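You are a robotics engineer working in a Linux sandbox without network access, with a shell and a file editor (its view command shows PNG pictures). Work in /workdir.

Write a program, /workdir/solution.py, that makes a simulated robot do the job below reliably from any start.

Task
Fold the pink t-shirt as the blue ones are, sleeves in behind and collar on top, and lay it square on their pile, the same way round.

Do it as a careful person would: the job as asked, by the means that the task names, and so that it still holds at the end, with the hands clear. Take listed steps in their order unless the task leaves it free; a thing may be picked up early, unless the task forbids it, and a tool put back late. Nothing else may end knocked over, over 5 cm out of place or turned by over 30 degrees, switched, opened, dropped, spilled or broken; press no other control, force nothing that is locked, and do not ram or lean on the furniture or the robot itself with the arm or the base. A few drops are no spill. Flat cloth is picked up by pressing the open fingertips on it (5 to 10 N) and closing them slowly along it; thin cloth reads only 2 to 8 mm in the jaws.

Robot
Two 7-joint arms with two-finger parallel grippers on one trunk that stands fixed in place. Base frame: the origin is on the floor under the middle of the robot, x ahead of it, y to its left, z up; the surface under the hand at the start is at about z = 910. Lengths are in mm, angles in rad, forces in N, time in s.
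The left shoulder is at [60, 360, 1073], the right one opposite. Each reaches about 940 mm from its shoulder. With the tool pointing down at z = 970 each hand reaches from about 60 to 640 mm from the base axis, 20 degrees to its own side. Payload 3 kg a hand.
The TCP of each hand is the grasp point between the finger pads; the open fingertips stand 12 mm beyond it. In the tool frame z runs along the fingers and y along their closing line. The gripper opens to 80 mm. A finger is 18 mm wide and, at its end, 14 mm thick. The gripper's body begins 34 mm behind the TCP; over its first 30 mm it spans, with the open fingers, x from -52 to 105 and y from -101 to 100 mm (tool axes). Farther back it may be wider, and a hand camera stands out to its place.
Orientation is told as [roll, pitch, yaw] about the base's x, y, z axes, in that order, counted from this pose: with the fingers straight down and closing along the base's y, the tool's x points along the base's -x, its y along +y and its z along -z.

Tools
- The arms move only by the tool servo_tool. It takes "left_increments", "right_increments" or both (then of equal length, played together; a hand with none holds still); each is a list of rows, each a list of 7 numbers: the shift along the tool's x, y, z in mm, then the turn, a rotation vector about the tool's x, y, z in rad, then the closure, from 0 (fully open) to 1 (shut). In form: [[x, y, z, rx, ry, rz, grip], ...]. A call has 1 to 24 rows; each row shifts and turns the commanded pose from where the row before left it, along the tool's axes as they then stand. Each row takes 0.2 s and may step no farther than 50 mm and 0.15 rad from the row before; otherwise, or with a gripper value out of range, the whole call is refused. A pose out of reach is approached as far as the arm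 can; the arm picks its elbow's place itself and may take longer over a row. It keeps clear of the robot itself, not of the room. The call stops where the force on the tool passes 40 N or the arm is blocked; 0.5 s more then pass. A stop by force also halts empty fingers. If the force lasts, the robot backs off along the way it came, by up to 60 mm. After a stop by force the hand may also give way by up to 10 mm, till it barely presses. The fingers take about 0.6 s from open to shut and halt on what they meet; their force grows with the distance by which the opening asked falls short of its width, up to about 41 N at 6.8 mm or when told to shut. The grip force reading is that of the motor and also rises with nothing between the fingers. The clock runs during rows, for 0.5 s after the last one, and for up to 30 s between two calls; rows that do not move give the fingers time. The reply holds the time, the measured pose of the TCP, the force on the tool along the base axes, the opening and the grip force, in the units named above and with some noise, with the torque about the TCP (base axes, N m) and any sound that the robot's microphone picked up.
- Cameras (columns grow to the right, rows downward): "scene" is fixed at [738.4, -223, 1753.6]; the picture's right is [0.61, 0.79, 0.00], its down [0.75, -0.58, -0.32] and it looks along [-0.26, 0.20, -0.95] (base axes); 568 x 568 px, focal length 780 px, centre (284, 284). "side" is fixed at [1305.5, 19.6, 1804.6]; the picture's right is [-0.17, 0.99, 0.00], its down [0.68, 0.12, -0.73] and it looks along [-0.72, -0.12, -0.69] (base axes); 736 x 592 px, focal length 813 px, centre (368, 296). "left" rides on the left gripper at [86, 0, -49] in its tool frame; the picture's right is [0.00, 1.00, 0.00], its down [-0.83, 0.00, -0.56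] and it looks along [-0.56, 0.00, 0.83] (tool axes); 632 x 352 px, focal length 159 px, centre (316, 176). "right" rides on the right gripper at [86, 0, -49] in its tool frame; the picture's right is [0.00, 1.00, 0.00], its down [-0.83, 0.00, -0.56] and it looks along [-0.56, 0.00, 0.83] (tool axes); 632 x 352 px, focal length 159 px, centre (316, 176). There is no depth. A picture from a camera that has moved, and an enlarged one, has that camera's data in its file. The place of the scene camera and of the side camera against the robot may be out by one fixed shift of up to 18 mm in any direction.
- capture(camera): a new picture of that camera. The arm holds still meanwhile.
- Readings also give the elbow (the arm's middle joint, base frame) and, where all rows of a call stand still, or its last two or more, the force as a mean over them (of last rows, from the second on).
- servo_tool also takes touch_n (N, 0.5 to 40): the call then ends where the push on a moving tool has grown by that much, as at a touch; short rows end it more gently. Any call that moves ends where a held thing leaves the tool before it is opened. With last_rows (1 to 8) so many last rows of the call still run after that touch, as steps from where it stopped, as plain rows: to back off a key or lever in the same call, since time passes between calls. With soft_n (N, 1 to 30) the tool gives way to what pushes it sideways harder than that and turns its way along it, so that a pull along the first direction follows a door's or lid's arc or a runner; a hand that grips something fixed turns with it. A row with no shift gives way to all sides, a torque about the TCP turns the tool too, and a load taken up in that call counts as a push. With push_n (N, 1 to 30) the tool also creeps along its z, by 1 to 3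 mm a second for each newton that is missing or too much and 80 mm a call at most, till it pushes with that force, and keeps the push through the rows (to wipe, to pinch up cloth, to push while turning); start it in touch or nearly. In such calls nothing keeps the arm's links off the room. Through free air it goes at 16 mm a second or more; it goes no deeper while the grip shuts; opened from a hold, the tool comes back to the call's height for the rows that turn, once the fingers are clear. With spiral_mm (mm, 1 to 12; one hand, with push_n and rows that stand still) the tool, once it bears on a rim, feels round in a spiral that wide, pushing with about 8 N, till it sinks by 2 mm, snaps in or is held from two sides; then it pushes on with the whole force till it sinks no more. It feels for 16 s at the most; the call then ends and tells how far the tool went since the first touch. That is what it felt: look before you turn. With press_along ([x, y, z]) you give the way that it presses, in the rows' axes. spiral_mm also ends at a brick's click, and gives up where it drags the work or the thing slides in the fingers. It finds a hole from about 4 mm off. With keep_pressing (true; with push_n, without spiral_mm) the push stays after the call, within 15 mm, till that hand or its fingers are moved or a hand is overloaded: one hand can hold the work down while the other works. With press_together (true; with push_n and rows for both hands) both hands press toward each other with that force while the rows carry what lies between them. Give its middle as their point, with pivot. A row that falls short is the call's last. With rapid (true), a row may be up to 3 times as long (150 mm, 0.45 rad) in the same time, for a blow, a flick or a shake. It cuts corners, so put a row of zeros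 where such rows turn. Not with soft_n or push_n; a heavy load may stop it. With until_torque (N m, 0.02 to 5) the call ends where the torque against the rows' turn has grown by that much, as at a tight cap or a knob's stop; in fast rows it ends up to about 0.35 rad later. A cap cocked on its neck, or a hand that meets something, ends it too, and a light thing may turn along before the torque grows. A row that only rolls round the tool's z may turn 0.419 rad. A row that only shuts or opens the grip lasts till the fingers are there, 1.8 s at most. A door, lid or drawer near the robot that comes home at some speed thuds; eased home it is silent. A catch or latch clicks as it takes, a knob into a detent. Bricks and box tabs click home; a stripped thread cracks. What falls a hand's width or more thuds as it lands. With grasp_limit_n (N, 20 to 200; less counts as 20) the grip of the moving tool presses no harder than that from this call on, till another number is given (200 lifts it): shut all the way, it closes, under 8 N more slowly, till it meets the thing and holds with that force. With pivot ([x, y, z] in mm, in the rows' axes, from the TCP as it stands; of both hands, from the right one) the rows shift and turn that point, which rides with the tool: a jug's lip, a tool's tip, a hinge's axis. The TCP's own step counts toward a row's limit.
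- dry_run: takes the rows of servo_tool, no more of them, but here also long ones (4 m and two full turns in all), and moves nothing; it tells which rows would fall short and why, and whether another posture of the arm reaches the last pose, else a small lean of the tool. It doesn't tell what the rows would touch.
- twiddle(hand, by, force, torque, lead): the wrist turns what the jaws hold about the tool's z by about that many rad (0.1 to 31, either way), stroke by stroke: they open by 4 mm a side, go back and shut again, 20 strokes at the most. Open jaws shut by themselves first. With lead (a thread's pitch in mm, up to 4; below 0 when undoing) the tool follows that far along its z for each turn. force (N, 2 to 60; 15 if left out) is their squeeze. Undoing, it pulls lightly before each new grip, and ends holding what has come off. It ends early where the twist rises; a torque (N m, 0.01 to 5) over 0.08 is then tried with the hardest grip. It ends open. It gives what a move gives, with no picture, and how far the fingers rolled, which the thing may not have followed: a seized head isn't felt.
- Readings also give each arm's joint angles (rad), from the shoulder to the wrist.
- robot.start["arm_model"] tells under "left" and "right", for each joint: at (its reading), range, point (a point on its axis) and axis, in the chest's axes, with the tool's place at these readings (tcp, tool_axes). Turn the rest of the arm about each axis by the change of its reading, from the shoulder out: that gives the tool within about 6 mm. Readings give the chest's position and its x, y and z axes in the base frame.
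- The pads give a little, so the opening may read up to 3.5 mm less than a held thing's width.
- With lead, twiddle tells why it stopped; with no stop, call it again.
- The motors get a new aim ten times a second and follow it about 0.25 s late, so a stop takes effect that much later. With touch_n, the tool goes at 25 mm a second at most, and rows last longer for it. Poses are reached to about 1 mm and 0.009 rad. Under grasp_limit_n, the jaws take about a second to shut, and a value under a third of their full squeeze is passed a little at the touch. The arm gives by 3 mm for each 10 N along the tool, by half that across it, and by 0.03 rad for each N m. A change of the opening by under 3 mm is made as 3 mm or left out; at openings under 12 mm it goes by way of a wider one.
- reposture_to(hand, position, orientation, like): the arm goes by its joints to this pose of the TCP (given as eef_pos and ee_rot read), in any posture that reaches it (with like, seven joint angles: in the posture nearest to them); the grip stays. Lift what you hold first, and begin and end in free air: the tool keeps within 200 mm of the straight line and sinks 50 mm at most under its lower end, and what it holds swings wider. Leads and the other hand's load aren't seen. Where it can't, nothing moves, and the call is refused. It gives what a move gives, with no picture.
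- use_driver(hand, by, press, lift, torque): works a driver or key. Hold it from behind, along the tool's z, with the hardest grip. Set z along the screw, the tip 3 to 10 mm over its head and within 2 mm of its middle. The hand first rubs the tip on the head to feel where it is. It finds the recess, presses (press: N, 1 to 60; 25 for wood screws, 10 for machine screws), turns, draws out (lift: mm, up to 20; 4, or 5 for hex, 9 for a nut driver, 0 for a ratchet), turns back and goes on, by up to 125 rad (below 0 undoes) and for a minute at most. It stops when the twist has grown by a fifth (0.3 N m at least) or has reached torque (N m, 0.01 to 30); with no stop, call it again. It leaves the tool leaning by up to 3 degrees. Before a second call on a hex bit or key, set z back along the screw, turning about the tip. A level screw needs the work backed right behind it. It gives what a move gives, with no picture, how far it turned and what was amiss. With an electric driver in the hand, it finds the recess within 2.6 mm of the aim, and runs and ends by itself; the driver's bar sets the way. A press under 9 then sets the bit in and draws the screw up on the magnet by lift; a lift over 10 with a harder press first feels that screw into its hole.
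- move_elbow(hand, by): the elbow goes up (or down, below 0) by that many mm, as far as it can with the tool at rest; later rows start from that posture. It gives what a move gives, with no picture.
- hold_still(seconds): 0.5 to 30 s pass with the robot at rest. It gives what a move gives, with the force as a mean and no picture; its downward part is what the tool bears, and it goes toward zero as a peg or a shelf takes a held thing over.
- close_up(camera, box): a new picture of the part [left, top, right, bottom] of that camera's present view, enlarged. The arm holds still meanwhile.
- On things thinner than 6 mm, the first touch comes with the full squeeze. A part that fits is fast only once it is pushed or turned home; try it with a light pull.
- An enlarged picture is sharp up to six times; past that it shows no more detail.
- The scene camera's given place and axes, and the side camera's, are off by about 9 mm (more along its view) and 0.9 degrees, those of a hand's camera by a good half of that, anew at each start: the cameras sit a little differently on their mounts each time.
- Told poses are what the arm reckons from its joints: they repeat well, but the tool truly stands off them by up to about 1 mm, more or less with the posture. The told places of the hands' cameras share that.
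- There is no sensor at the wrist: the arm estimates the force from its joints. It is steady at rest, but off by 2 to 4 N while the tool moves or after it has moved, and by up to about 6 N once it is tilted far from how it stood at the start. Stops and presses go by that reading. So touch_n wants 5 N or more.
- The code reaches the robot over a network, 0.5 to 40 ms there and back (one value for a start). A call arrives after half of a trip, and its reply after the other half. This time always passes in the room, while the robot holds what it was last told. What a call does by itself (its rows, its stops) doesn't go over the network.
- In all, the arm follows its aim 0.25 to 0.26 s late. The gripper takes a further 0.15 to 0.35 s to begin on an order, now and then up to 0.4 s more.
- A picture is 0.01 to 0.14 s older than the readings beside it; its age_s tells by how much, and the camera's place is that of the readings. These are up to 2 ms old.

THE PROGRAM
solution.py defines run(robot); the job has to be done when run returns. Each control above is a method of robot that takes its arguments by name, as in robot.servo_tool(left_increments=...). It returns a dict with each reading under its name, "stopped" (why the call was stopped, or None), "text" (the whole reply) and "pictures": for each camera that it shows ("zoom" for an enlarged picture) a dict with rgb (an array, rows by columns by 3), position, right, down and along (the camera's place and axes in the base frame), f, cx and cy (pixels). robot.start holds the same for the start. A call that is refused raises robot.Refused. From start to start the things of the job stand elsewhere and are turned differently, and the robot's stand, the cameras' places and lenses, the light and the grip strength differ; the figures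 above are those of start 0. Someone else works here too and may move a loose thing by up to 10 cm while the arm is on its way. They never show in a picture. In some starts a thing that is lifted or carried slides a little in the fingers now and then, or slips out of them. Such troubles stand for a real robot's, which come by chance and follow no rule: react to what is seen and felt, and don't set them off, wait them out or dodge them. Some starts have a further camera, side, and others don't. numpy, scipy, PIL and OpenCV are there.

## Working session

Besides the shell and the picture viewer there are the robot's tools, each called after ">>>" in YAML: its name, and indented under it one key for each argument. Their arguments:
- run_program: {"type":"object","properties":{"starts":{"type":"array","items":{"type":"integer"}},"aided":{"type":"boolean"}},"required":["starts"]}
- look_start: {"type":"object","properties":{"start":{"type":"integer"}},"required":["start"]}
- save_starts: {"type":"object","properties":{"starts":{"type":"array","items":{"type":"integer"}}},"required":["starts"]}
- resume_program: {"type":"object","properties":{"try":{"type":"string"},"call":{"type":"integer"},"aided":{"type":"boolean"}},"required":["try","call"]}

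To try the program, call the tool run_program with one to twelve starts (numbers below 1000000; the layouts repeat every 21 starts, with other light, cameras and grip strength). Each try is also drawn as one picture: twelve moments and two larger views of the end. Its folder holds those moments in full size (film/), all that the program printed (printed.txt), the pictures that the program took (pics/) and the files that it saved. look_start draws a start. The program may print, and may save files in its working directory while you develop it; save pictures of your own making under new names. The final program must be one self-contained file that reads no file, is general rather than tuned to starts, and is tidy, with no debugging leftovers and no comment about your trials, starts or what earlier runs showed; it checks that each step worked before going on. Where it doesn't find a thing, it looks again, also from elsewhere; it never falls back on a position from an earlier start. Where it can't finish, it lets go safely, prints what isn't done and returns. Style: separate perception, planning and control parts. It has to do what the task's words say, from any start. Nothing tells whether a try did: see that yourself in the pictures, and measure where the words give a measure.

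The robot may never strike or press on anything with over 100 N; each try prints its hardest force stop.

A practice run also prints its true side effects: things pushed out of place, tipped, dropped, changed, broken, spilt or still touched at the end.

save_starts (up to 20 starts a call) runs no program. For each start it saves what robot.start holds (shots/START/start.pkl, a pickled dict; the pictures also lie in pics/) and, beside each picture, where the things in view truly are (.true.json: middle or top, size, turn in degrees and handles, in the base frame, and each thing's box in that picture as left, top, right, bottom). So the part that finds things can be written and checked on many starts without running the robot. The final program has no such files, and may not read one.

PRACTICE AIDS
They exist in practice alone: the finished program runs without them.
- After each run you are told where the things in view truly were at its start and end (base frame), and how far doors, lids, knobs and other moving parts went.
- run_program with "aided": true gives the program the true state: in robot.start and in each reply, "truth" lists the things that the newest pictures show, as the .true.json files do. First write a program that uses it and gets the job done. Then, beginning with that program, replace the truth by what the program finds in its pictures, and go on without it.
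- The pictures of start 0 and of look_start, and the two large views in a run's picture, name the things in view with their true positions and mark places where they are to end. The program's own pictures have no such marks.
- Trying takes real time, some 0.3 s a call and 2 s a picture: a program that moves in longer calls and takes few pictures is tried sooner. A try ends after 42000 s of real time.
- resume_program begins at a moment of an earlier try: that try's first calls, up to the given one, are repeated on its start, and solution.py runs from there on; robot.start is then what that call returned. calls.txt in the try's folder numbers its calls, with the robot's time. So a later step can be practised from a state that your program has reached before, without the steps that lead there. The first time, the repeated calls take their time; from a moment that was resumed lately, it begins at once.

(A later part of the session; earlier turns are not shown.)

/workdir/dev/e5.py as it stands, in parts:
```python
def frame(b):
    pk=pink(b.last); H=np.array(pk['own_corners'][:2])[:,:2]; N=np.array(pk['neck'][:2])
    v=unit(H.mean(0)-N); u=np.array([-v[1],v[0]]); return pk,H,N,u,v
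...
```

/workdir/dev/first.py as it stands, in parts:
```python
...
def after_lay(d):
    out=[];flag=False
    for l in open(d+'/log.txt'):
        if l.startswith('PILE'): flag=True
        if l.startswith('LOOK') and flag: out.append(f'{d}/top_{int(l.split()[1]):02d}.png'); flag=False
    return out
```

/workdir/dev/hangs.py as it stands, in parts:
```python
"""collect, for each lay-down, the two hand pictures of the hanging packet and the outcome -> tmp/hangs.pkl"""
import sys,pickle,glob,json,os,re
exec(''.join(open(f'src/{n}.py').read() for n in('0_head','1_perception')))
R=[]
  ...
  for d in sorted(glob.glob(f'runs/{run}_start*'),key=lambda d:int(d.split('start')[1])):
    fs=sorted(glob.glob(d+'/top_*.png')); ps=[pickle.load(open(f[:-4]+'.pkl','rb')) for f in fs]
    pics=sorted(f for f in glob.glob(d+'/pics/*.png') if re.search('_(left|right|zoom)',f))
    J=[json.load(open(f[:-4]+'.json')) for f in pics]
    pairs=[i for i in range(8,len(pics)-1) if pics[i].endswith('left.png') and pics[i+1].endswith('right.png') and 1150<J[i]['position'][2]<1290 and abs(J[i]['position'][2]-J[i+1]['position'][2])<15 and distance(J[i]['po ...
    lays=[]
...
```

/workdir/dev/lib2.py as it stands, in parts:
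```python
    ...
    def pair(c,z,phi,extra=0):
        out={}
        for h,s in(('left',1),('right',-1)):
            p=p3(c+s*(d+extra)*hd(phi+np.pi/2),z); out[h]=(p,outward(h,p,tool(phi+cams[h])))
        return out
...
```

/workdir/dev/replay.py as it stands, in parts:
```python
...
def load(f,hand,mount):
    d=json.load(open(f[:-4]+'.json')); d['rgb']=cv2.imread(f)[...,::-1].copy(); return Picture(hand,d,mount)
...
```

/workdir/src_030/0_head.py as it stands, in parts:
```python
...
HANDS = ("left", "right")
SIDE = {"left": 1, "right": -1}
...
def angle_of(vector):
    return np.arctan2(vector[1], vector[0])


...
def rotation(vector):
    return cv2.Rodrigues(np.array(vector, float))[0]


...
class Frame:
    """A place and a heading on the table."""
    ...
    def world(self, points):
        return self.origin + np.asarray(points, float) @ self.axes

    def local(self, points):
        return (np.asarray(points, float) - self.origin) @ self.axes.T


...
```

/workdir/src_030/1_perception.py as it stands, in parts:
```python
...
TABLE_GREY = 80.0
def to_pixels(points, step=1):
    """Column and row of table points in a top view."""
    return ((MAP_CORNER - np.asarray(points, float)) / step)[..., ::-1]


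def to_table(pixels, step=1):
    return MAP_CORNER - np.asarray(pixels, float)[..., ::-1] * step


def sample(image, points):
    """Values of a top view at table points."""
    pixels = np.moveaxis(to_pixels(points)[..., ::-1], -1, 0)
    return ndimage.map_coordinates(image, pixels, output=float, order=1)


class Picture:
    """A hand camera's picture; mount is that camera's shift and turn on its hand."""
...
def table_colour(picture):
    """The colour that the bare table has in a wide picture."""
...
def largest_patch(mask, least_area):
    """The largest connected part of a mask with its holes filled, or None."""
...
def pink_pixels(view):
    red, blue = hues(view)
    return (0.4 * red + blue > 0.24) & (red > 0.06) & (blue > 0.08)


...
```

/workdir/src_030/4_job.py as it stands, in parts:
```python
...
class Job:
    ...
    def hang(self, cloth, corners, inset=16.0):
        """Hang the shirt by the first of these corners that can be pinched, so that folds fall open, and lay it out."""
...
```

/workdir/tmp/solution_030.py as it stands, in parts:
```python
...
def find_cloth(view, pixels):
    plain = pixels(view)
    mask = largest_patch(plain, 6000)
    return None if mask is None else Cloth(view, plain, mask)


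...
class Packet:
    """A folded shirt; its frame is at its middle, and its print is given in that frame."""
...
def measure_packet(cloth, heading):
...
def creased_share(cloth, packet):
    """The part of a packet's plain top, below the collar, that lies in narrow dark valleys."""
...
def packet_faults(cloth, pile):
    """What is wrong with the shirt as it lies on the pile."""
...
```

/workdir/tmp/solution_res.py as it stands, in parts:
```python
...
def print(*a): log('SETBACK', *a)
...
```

View /workdir/tmp/a.png

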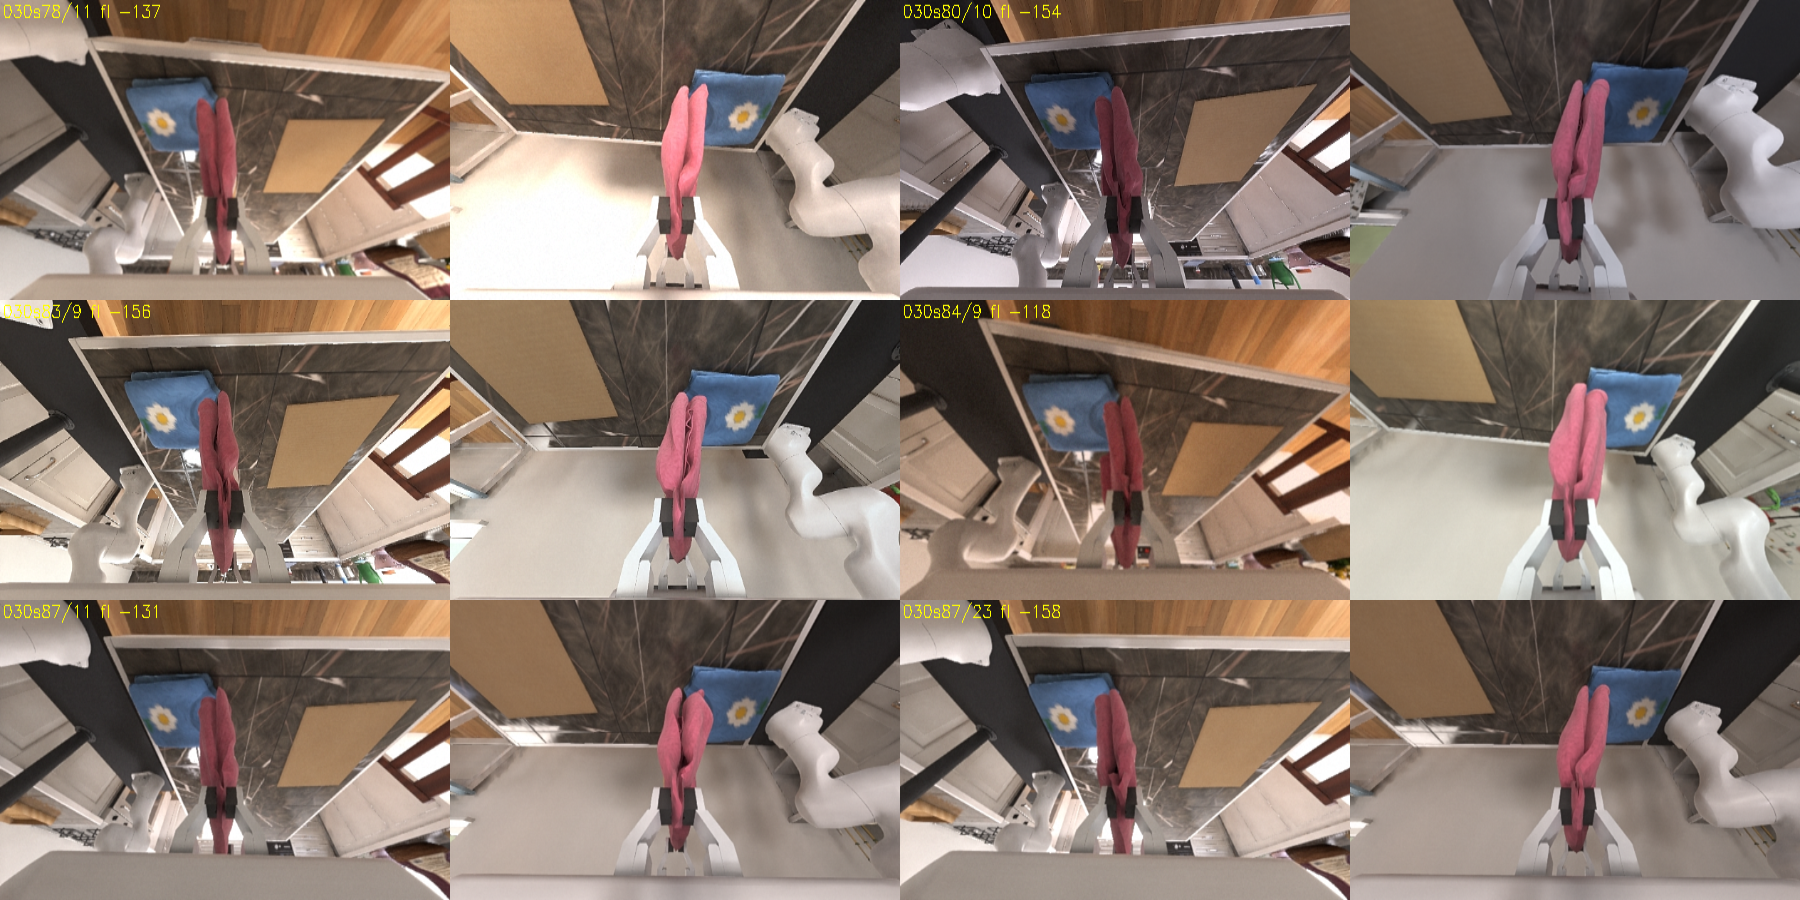

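```bash
cd /workdir && sed -i "s/abs(J\[i\]\['position'\]\[2\]-J\[i+1\]\['position'\]\[2\])<15 and distance(J\[i\]\['position'\],J\[i+1\]\['position'\])<450/abs(J[i]['position'][2]-J[i+1]['position'][2])<35 and distance(J[i]['position'],J[i+1]['position'])<450/" dev/hangs.py && python3 dev/hangs.py 030 026 021 && cat > dev/hang2.py <<'EOF'
import sys,pickle,json
exec(''.join(open(f'src/{n}.py').read() for n in('0_head','1_perception')))
R=pickle.load(open('tmp/hangs.pkl','rb')); out=[]; ims=[]
for r in R:
    if r['flower'] is None: continue
    F=Frame(*r['pile'][:2]); tcp={}; pic={}
    for h,f in zip(HANDS,r['pics']):
        d=json.load(open(f[:-4]+'.json')); d['rgb']=cv2.imread(f)[...,::-1].copy(); p=Picture(h,d,np.array(r['mounts'][h]) if r['mounts'] else np.zeros(6)); pic[h]=p
        A=p.told_axes@np.array([[0,1,0],[-.83,0,-.56],[-.56,0,.83]]); tcp[h]=p.told_origin-A@[86,0,-49]
    mid=(tcp['left']+tcp['right'])/2; G=Frame(mid[:2],angle_of(tcp['left']-tcp['right'])-np.pi/2); row=[]; pair=[]
    for h,p in pic.items():
        a,dz=np.meshgrid(np.arange(-70,71.),np.arange(60,300.)); P=np.dstack([G.world(np.dstack([a,0*a+88*SIDE[h]])),mid[2]-dz])
        q=(P-p.origin)@(p.told_axes@rotation(p.mount[3:]))@p.lens.T; q=(q[...,:2]/q[...,2:]).astype('f4')
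        v=cv2.remap(p.rgb,q[...,0],q[...,1],1).astype('f4')*(TABLE_GREY/table_colour(p)).astype('f4'); m=largest_patch(pink_pixels(v),1500)
        if m is None: row+=[np.nan]*3; pair.append(v); continue
        m=m>0; low=dz[m].max(); part=m&(dz>low-50)&(dz<low-10); row+=[low,np.percentile(a[part],2),np.percentile(a[part],98)]; pair.append(v)
    w=np.clip(np.hstack(pair)[...,::-1],0,255).astype('u1').copy(); cv2.putText(w,r['name']+f" {r['flower'][0]:.0f}",(2,12),0,.42,(0,255,255)); cv2.line(w,(70,15),(70,240),(0,255,0)); cv2.line(w,(211,15),(211,240),(0,255,0)); ims.append(w)
    H=mid[2]-r['top']; x=F.local(mid[:2])[0]-r['pile'][2]/2
    row=np.array(row).reshape(2,3); print(r['name'],f"fl {r['flower'][0]:.0f} far {r['far']:.0f} near {r['near']:.0f} | H {H:.0f} x {x:.0f} low",row[:,0],'mean',row.mean(0).round(1))
    out.append([int(r['name'][:3]),r['flower'][0],r['far'],r['near'],H,x,*row.mean(0)])
np.save('tmp/hang.npy',np.array(out)); cols=7; ims+=[ims[0]*0]*(-len(ims)%cols); cv2.imwrite('tmp/a.png',np.vstack([np.hstack(ims[k:k+cols]) for k in range(0,len(ims),cols)]))
EOF
python3 dev/hang2.py
```

```text
42
030s76/19 fl -139 far -1 near 6 | H 231 x 19 low [183. 169.] mean [176.  -55.   -4.5]
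030s77/10 fl -148 far 2 near 18 | H 236 x 18 low [299. 183.] mean [241.  -36.5  -3.5]
030s78/11 fl -137 far 5 near 4 | H 236 x 20 low [185. 190.] mean [187.5 -48.5   3.5]
030s79/25 fl -157 far -4 near 12 | H 242 x 23 low [201. 177.] mean [189. -27.   8.]
030s80/10 fl -154 far -4 near 19 | H 234 x 17 low [209. 182.] mean [195.5 -48.5   0.5]
030s81/10 fl -145 far -0 near 11 | H 240 x 19 low [203. 152.] mean [177.5 -29.5  11.5]
030s82/12 fl -147 far 5 near 11 | H 241 x 20 low [186. 228.] mean [207.  -46.5  -9.5]
030s83/9 fl -156 far -13 near 17 | H 236 x 19 low [180. 162.] mean [171.  -39.5   5.5]
030s84/9 fl -118 far 7 near -3 | H 229 x 20 low [195. 176.] mean [185.5 -40.5   8. ]
030s84/42 fl -139 far 7 near 8 | H 234 x 22 low [230. 174.] mean [202.  -50.   -3.5]
030s85/10 fl -145 far 3 near 8 | H 227 x 14 low [201. 162.] mean [181.5 -47.5  -1. ]
030s86/34 fl -146 far 7 near 3 | H 233 x 17 low [208. 187.] mean [197.5 -46.   -2.5]
030s87/11 fl -131 far 1 near 3 | H 240 x 20 low [218. 159.] mean [188.5 -39.5   6.5]
030s87/23 fl -158 far -2 near 20 | H 237 x 20 low [210. 169.] mean [189.5 -51.5  -6.5]
026s64/8 fl -153 far -14 near 10 | H 232 x 6 low [174. 176.] mean [175.  -44.    2.5]
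026s64/22 fl -142 far 8 near 3 | H 231 x 6 low [219. 181.] mean [200.  -25.8   8. ]
026s65/24 fl -164 far -15 near 11 | H 236 x 9 low [178. 201.] mean [189.5 -49.    1.5]
026s66/9 fl -139 far 2 near 5 | H 228 x 3 low [199. 173.] mean [186.  -51.5   8. ]
026s67/13 fl -144 far -1 near 14 | H 232 x 7 low [197. 192.] mean [194.5 -45.5   4.5]
026s67/28 fl -146 far 1 near 15 | H 238 x 8 low [244. 217.] mean [230.5 -42.    0.5]
026s68/14 fl -143 far -9 near 12 | H 235 x 6 low [172. 184.] mean [178.  -50.5   3.5]
026s69/9 fl -159 far -16 near 21 | H 245 x 13 low [193. 173.] mean [183. -34.   2.]
026s70/9 fl -148 far 5 near 26 | H 244 x 14 low [192. 200.] mean [196. -42.  -1.]
026s71/9 fl -142 far -6 near 11 | H 233 x 8 low [243. 161.] mean [202. -36.   1.]
026s72/9 fl -146 far 4 near 9 | H 229 x 5 low [235. 176.] mean [ 2.055e+02 -3.920e+01  2.000e-01]
026s72/24 fl -177 far -21 near 30 | H 242 x 12 low [165. 171.] mean [168.  -44.    1.5]
026s73/8 fl -145 far -2 near 11 | H 235 x 9 low [202. 172.] mean [187.  -33.    1.5]
026s73/19 fl -155 far -6 near 18 | H 239 x 11 low [212. 179.] mean [195.5 -45.5   3. ]
026s74/10 fl -168 far -20 near 31 | H 240 x 9 low [206. 135.] mean [170.5 -41.1  -1. ]
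026s74/19 fl -160 far -8 near 19 | H 239 x 11 low [215. 197.] mean [206.  -26.    7.5]
026s75/9 fl -145 far 1 near 8 | H 233 x 8 low [206. 207.] mean [206.5 -32.   -6.5]
026s75/23 fl -150 far 3 near 6 | H 231 x 6 low [201. 174.] mean [187.5 -39.    4.5]
021s45/11 fl -138 far 4 near 10 | H 234 x 22 low [211. 162.] mean [186.5 -38.   -1. ]
021s47/10 fl -143 far -0 near 12 | H 236 x 20 low [286. 164.] mean [225. -64.   0.]
021s48/8 fl -137 far 3 near 12 | H 236 x 22 low [214. 169.] mean [191.5 -35.3   6. ]
021s49/10 fl -138 far 2 near 13 | H 241 x 24 low [244. 171.] mean [207.5 -37.1  -4. ]
021s52/9 fl -147 far -1 near 8 | H 239 x 21 low [255. 163.] mean [209.  -34.5   5. ]
021s53/10 fl -155 far -4 near 7 | H 234 x 19 low [229. 172.] mean [200.5 -49.5  -1. ]
021s57/13 fl -142 far 1 near 7 | H 228 x 19 low [211. 176.] mean [193.5 -46.    2.6]
021s58/9 fl -118 far 2 near -1 | H 236 x 22 low [269. 180.] mean [224.5 -32.8  12. ]
021s60/16 fl -148 far 8 near 11 | H 238 x 26 low [205. 174.] mean [189.5 -48.    6.8]
021s63/9 fl -138 far -3 near 13 | H 238 x 23 low [218. 176.] mean [197.  -48.9   3. ]
```

View /workdir/tmp/a.png

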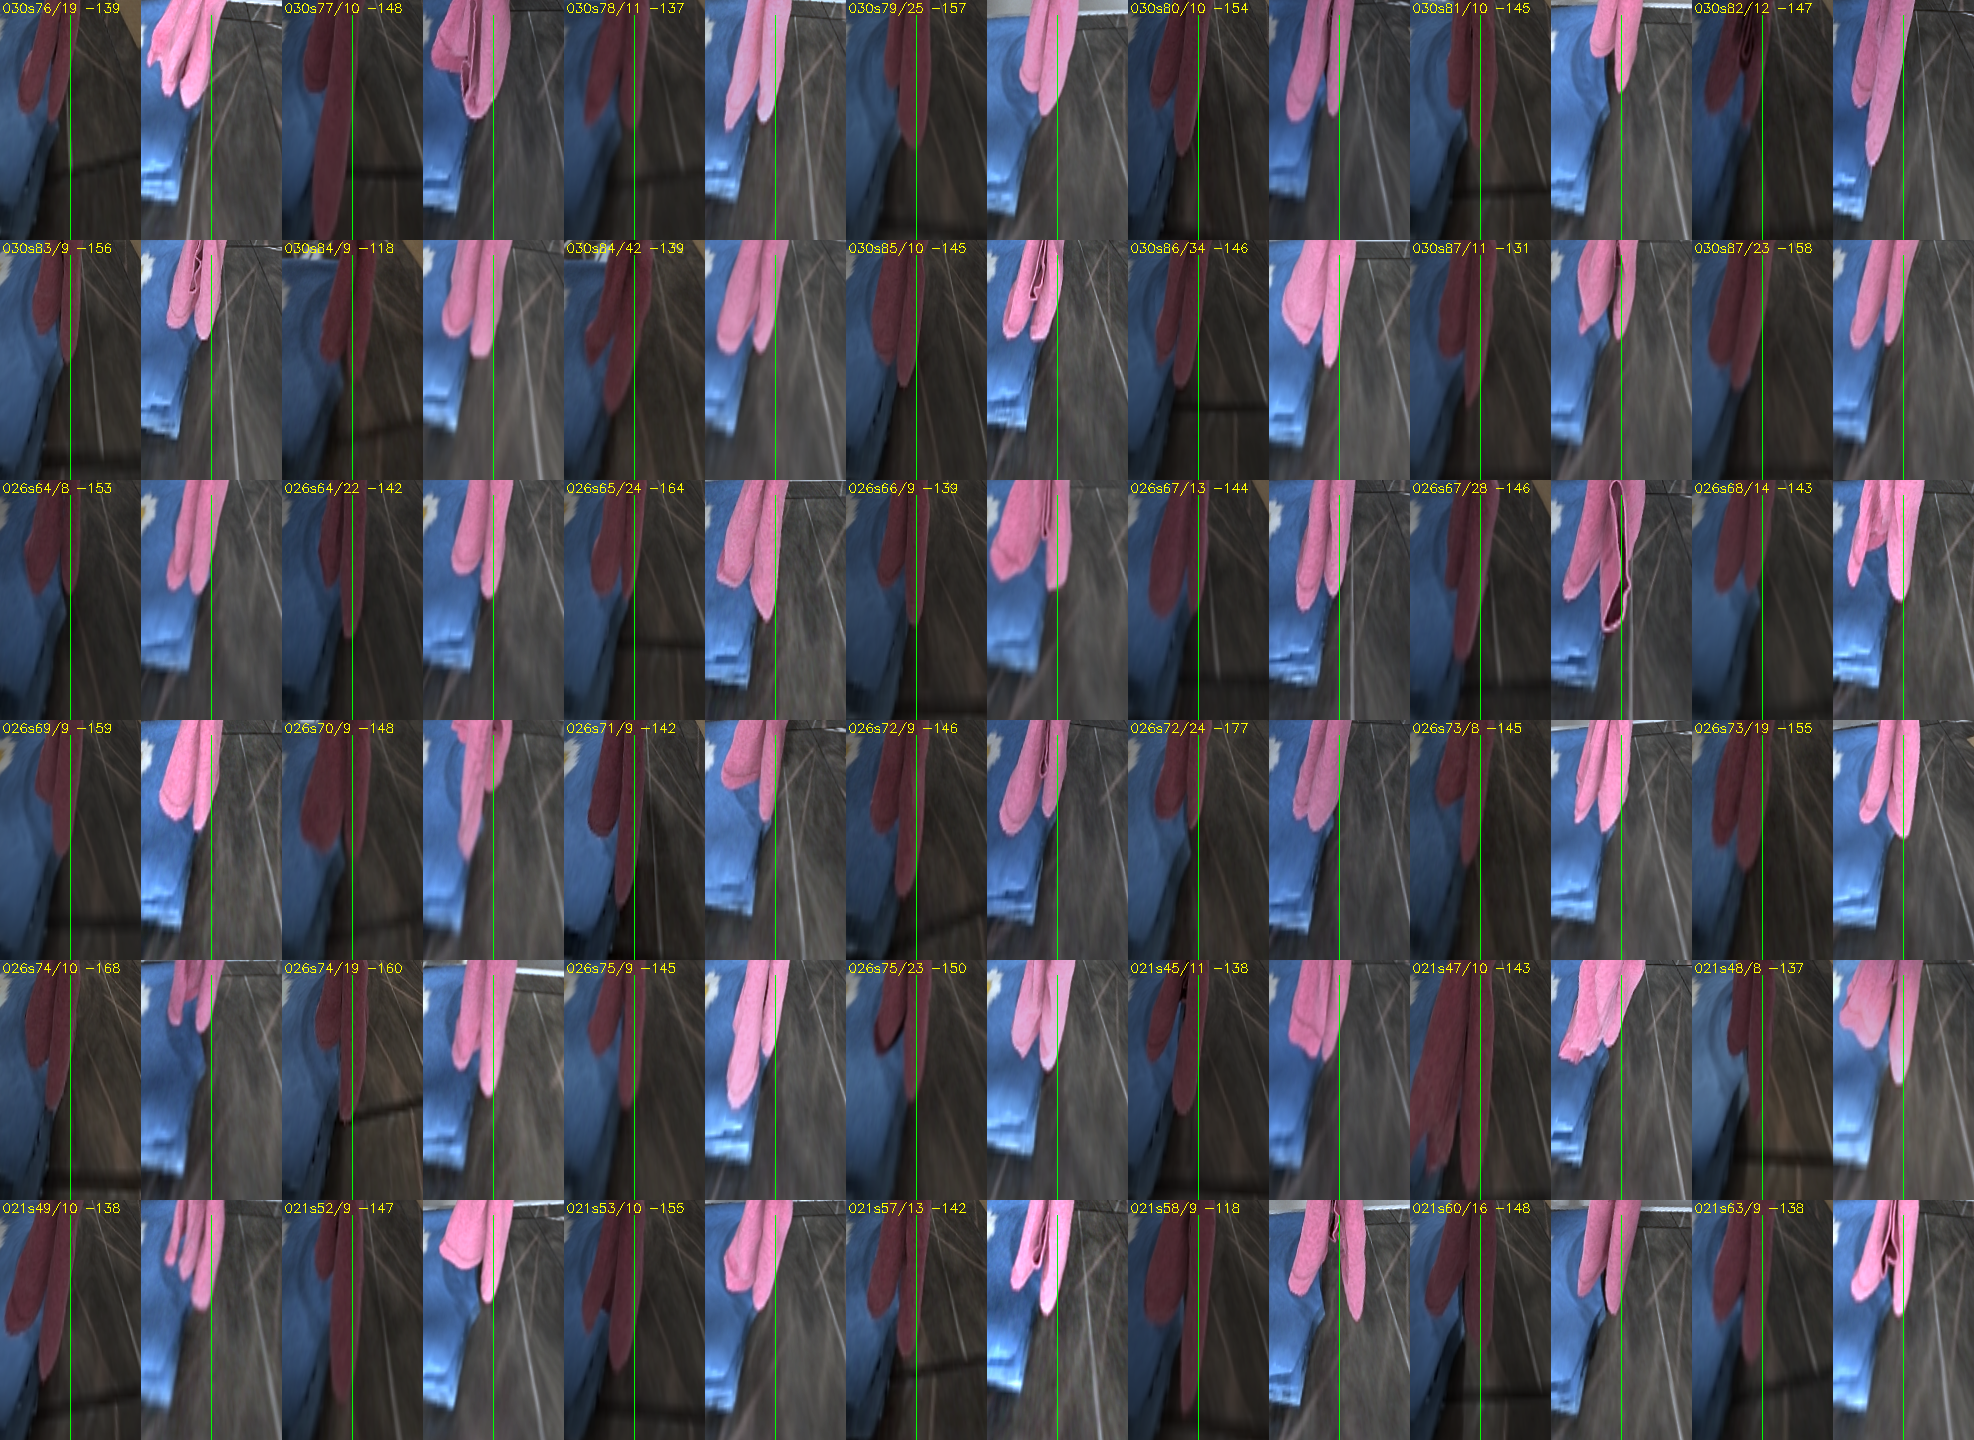

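```bash
cd /workdir && python3 - <<'EOF'
import numpy as np, itertools
D=np.load('tmp/hang.npy'); run,fl,far,near,H,x,low,a0,a1=D.T
g=(run==26)*1.
F=dict(H=H,x=x,low=np.minimum(low,215),a0=a0,a1=a1,g=g,xa=x+a1,gap=H-np.minimum(low,215))
for nm,y in(('fl',fl),('near',near),('far',far)):
    print(nm,'sd',y.std().round(1),'by run',[(y[run==r].mean().round(1),y[run==r].std().round(1)) for r in(21,26,30)]); res=[]
    for k in(1,2,3):
        for c in itertools.combinations(F,k):
            X=np.column_stack([F[n]-F[n].mean() for n in c]+[np.ones(len(y))]); b=np.linalg.lstsq(X,y,rcond=None)[0]; h=np.diag(X@np.linalg.pinv(X)); res.append((np.sqrt((((y-X@b)/(1-h))**2).mean()).round(2),c,b.round(2).tolist()))
    for r in sorted(res)[:6]: print('  ',*r)
print(np.int_(D[np.argsort(-(x+a1))][:14][:,[0,1,2,3,4,5,8]]))
EOF
```

```text
fl sd 11.1 by run [(np.float64(-140.3), np.float64(9.3)), (np.float64(-151.4), np.float64(10.1)), (np.float64(-144.3), np.float64(10.7))]
   8.79 ('H', 'low', 'xa') [-1.29, 0.29, 0.73, -146.43]
   8.79 ('H', 'xa', 'gap') [-0.99, 0.73, -0.29, -146.43]
   8.79 ('low', 'xa', 'gap') [-0.99, 0.73, -1.29, -146.43]
   9.47 ('a1', 'g', 'gap') [0.77, -8.05, -0.37, -146.43]
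   9.48 ('H', 'x', 'gap') [-1.06, 0.74, -0.24, -146.43]
   9.48 ('H', 'x', 'low') [-1.3, 0.74, 0.24, -146.43]
near sd 7.1 by run [(np.float64(9.2), np.float64(3.9)), (np.float64(14.4), np.float64(7.9)), (np.float64(9.7), np.float64(6.6))]
   5.04 ('H', 'low', 'xa') [1.13, -0.14, -0.41, 11.62]
   5.04 ('H', 'xa', 'gap') [0.99, -0.41, 0.14, 11.62]
   5.04 ('low', 'xa', 'gap') [0.99, -0.41, 1.13, 11.62]
   5.28 ('H', 'a0', 'xa') [1.16, -0.1, -0.4, 11.62]
   5.28 ('H', 'xa') [1.12, -0.41, 11.62]
   5.42 ('H', 'a1', 'xa') [1.13, 0.03, -0.43, 11.62]
far sd 7.3 by run [(np.float64(1.1), np.float64(3.3)), (np.float64(-5.2), np.float64(8.6)), (np.float64(0.9), np.float64(5.4))]
   5.57 ('H', 'x', 'gap') [-0.58, 0.48, -0.25, -1.65]
   5.57 ('H', 'x', 'low') [-0.83, 0.48, 0.25, -1.65]
   5.57 ('x', 'low', 'gap') [0.48, -0.58, -0.83, -1.65]
   5.71 ('H', 'g', 'gap') [-0.34, -5.41, -0.26, -1.65]
   5.71 ('H', 'low', 'g') [-0.6, 0.26, -5.41, -1.65]
   5.71 ('low', 'g', 'gap') [-0.34, -5.41, -0.6, -1.65]
[[  21 -117    2    0  236   22   12]
 [  21 -147    7   11  238   25    6]
 [  30 -145    0   10  239   19   11]
 [  30 -156   -3   11  242   22    8]
 [  21 -136    2   11  235   21    6]
 [  30 -117    7   -2  228   19    8]
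 [  30 -131    1    3  239   20    6]
 [  21 -146    0    8  238   21    5]
 [  21 -137   -2   12  238   22    3]
 [  30 -156  -12   17  236   18    5]
 [  30 -136    4    3  235   19    3]
 [  21 -141    0    7  228   18    2]
 [  21 -137    3    9  234   21   -1]
 [  21 -143    0   11  236   19    0]]
```

```bash
cd /workdir; cat dev/first.py; cat > dev/pleat.py <<'EOF'
import sys,pickle,glob,os
from first import after_lay
exec(''.join(open(f'src/{n}.py').read() for n in('0_head','1_perception')))
R=[]
for d in sorted(glob.glob('runs/01[89]_start*')+glob.glob('runs/02[0167]_start*')+glob.glob('runs/03[0-9]_start*')):
    if not glob.glob(d+'/top_*.pkl'): continue
    if d[5:8]>='030':
        fs=sorted(glob.glob(d+'/top_*.png')); on=[pickle.load(open(f[:-4]+'.pkl','rb'))['on'] for f in fs]; fs=[f for k,f in enumerate(fs) if on[k] and not on[k-1]]
    else: fs=after_lay(d)
    for f in fs:
        p=pickle.load(open(f[:-4]+'.pkl','rb')); B=Packet(Frame(*p['pile'][:2]),*p['pile'][2:4],np.array(p['pile'][4]) if len(p['pile'])>4 else np.array([-48.,0]))
        im=cv2.imread(f); c=find_cloth(im[...,::-1].astype('f4'),pink_pixels)
        if c is None: continue
        k=measure_packet(c,B.frame.heading)
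        if not np.isfinite(k.width): continue
        R.append(dict(name=d[5:].replace('_start','s')+'/'+f[-6:-4],file=f,pile=(B.frame.origin,B.frame.heading,B.length,B.width,B.flower),faults=packet_faults(c,B),cr=creased_share(c,k)))
pickle.dump(R,open('tmp/lays.pkl','wb')); print(len(R),sum(not [x for x in r['faults'] if 'creas' not in x] for r in R))
EOF
python3 dev/pleat.py
```

```text
"""helper: files of the looks taken right after a lay-down"""
import re
def after_lay(d):
    out=[];flag=False
    for l in open(d+'/log.txt'):
        if l.startswith('PILE'): flag=True
        if l.startswith('LOOK') and flag: out.append(f'{d}/top_{int(l.split()[1]):02d}.png'); flag=False
    return out
74 65
```

```bash
cd /workdir && cat > dev/pleat2.py <<'EOF'
import sys,pickle
exec(''.join(open(f'src/{n}.py').read() for n in('0_head','1_perception')))
def pleat_map(cloth,packet):
    shade=cv2.GaussianBlur(np.log(cloth.view[...,0]+10),(0,0),1.2)
    along,across=np.arange(-packet.length/2,packet.length/2),np.arange(-packet.width/2,packet.width/2)
    grid=packet.frame.world(np.dstack(np.meshgrid(along,across,indexing='ij')))
    plain=sample(ndimage.minimum_filter(cloth.plain&(cloth.depth>6),11).astype(np.uint8),grid)>0.5
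    S=sample(shade,grid); plain[along>packet.length/2-85]=False
    step=(np.roll(S,2,0)-np.roll(S,-2,0))-(np.roll(S,8,0)-np.roll(S,-8,0))/4*0
    step=(step*plain).astype(np.float32); best=np.zeros_like(step)
    for slope in np.arange(-0.6,0.61,0.1):
        k=np.zeros((41,41),np.float32); cv2.line(k,(0,int(round(20-20*slope))),(40,int(round(20+20*slope))),1); best=np.maximum(best,np.abs(cv2.filter2D(step,-1,k/k.sum())))
    return best,sample(cloth.view[...,0],grid),grid
def roundness(cloth,packet):
    inside, level = cloth.mask > 0, cloth.view[..., :2].min(2)
    pale = largest_patch(inside & ~cloth.plain & (level > 1.2 * np.median(level[inside & cloth.plain])), 2000)
    if pale is None: return 0
    b=packet.frame.local(to_table(np.argwhere(cv2.morphologyEx(pale, cv2.MORPH_OPEN, cv2.getStructuringElement(cv2.MORPH_ELLIPSE, (25, 25))))[:,::-1]))
    return b[:,0].std()/b[:,1].std()
R=[r for r in pickle.load(open('tmp/lays.pkl','rb')) if not [x for x in r['faults'] if 'creas' not in x]]; o=[]
for r in R:
    im=cv2.imread(r['file']); c=find_cloth(im[...,::-1].astype('f4'),pink_pixels); k=measure_packet(c,r['pile'][1]); m,_,_=pleat_map(c,k); r['p']=m.max(); r['round']=roundness(c,k)
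    U,V=np.meshgrid(np.arange(108,-108,-1.15),np.arange(128,-128,-1.15)); P=to_pixels(k.frame.world(np.dstack([V,U]))).astype('f4'); w=cv2.remap(im,P[...,0],P[...,1],1)
    cv2.putText(w,r['name'],(2,11),0,.4,(0,255,255)); cv2.putText(w,f"p{r['p']:.2f} r{r['round']:.2f} c{r['cr']*1000:.0f}",(2,218),0,.45,(0,255,255)); o.append((-r['p'],len(o),w))
o=[x[2] for x in sorted(o)]; cols=10; o+=[o[0]*0]*(-len(o)%cols); cv2.imwrite('tmp/a.png',np.vstack([np.hstack(o[k:k+cols]) for k in range(0,len(o),cols)]))
EOF
python3 dev/pleat2.py
```

```text
(no output)
```

View /workdir/tmp/a.png

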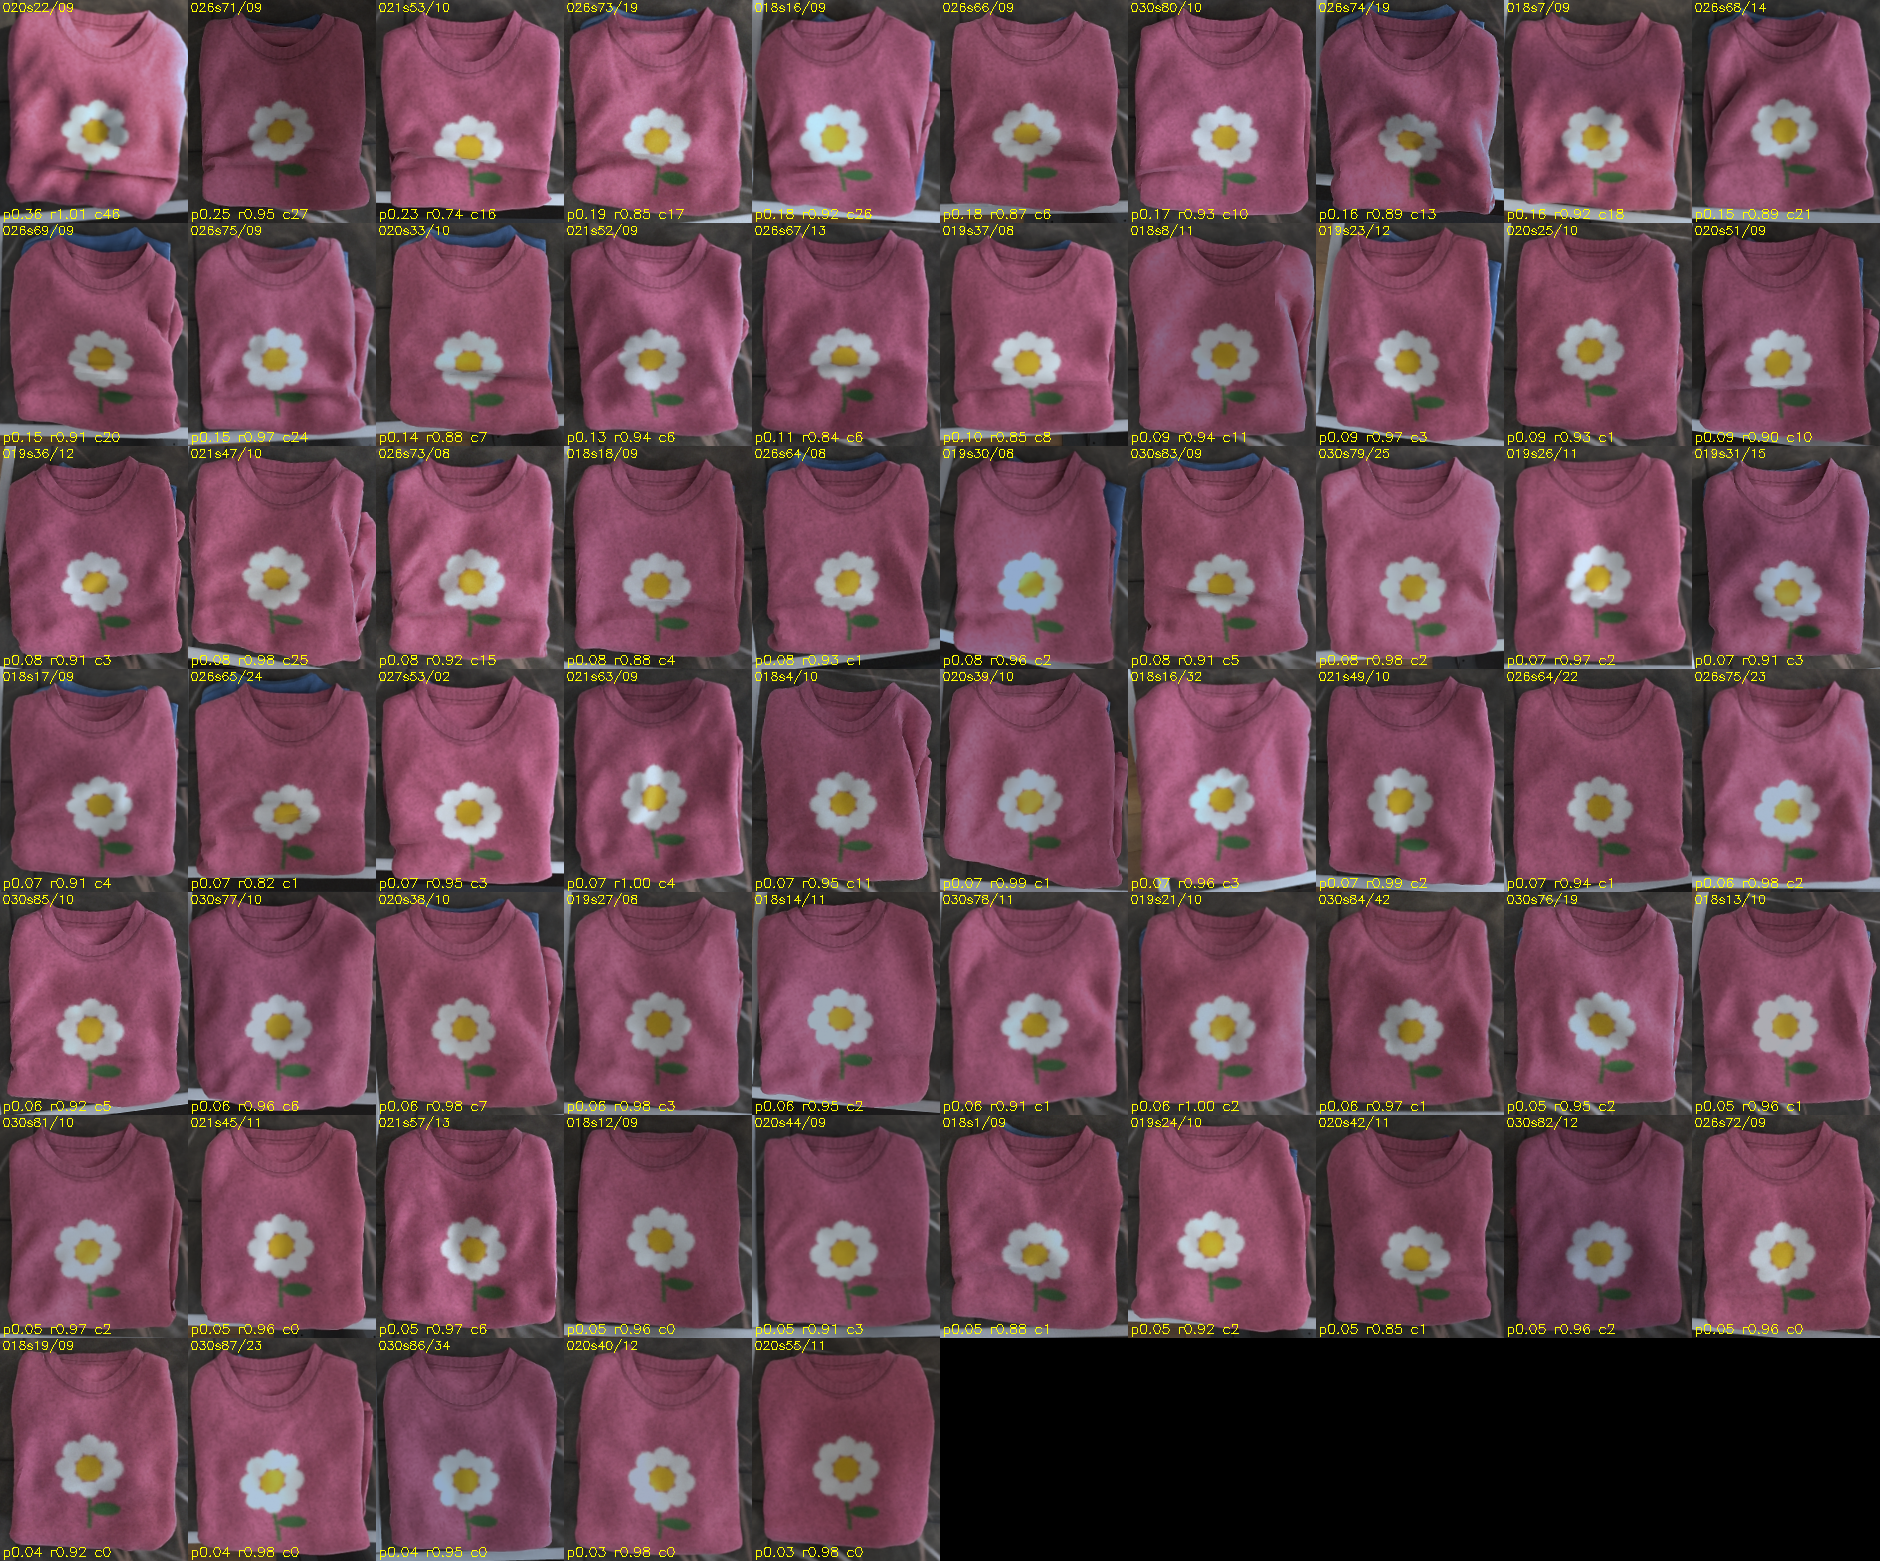

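```bash
cd /workdir && ls runs/02[2-5]*/d_down* ; grep -n -A22 "def put_on_pile" src_020/4_job.py; grep -n -A14 "def landing_offset" src_020/1_perception.py; python3 dev/mont.py tmp/a.png 3 620 $(ls runs/02[2-5]*/d_down* | head -6)
```

```text
runs/024_start53/d_down_l.png
runs/024_start53/d_down_r.png
runs/024_start53/d_down_scene.png
runs/024_start53/d_down_side.png
runs/025_start53/d_down_l.png
runs/025_start53/d_down_r.png
runs/025_start53/d_down_scene.png
runs/025_start53/d_down_side.png
367:    def put_on_pile(self, frame):
368-        """Hang the packet from its fold and lay it collar first, which turns its front to the top."""
369-        self.look_at_pile()
370-        pinches, frame, length = self.take_packet(frame)
371-        hanging = self.pile_top + length - 22
372-        self.arms.carry(Carry(pinches, frame).through((-40, self.table + length - 25), (-60, hanging + 25)), step=25)
373-        turn = -0.03
374-        for tries_left in (3, 2, 1, 0):
375-            carry = Carry(pinches, plan_landing(self.pile, turn), tilts=PILE_TILTS)
376-            self.arms.carry(carry.through((length / 2 + 15, hanging + 20)), step=30)
377-            moved = moved_pile(self.glance("right", self.pile_top - 8), self.pile)
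378-            if moved and tries_left:
379-                self.note_pile(moved)
380-                continue
381-            self.shirt_at, self.collar_tip = self.pile.frame.origin, self.pile.frame.at(length / 2 + 25, -50)
382-            way = np.linspace((length / 2 + 3, hanging), (FOLD_FLOP - length / 2, self.pile_top + 32), 6)
383-            self.arms.carry(carry.through(*way[:4]), step=20)
384-            offset = landing_offset({hand: self.glance(hand, self.pile_top + 12) for hand in HANDS}, self.pile)
385-            if abs(offset) < LANDING_SLACK or not tries_left:
386-                break
387-            turn -= offset / length
388-            self.arms.carry(carry.through(way[0]), step=20)
389-        self.arms.carry(carry.through(way[-1]), step=20)
458:def landing_offset(views, pile):
459-    """How far the collar end lies to the left of the pile's middle. Each hand's view shows the edge on its side."""
460-    reach = {}
461-    for hand, view in views.items():
462-        cloth = find_cloth(view, pink_pixels)
463-        if cloth is None:
464-            return 0.0
465-        reach[hand] = np.median(edge_offsets(cloth, pile.frame, pile.length / 2 - np.arange(35, 71, 5))[hand])
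466-    return (reach["left"] - reach["right"]) / 2 if 150 < sum(reach.values()) < 240 else 0.0
467-
468-
469-def is_foldable(cloth, packet):
470-    """Whether the half-folded shirt is square enough to go on the pile."""
471-    return (185 < packet.length < 242 and 155 < packet.width < 218 and packet.beyond(cloth.outline).max() < 24
472-            and cloth.area > 0.82 * packet.length * packet.width)
```

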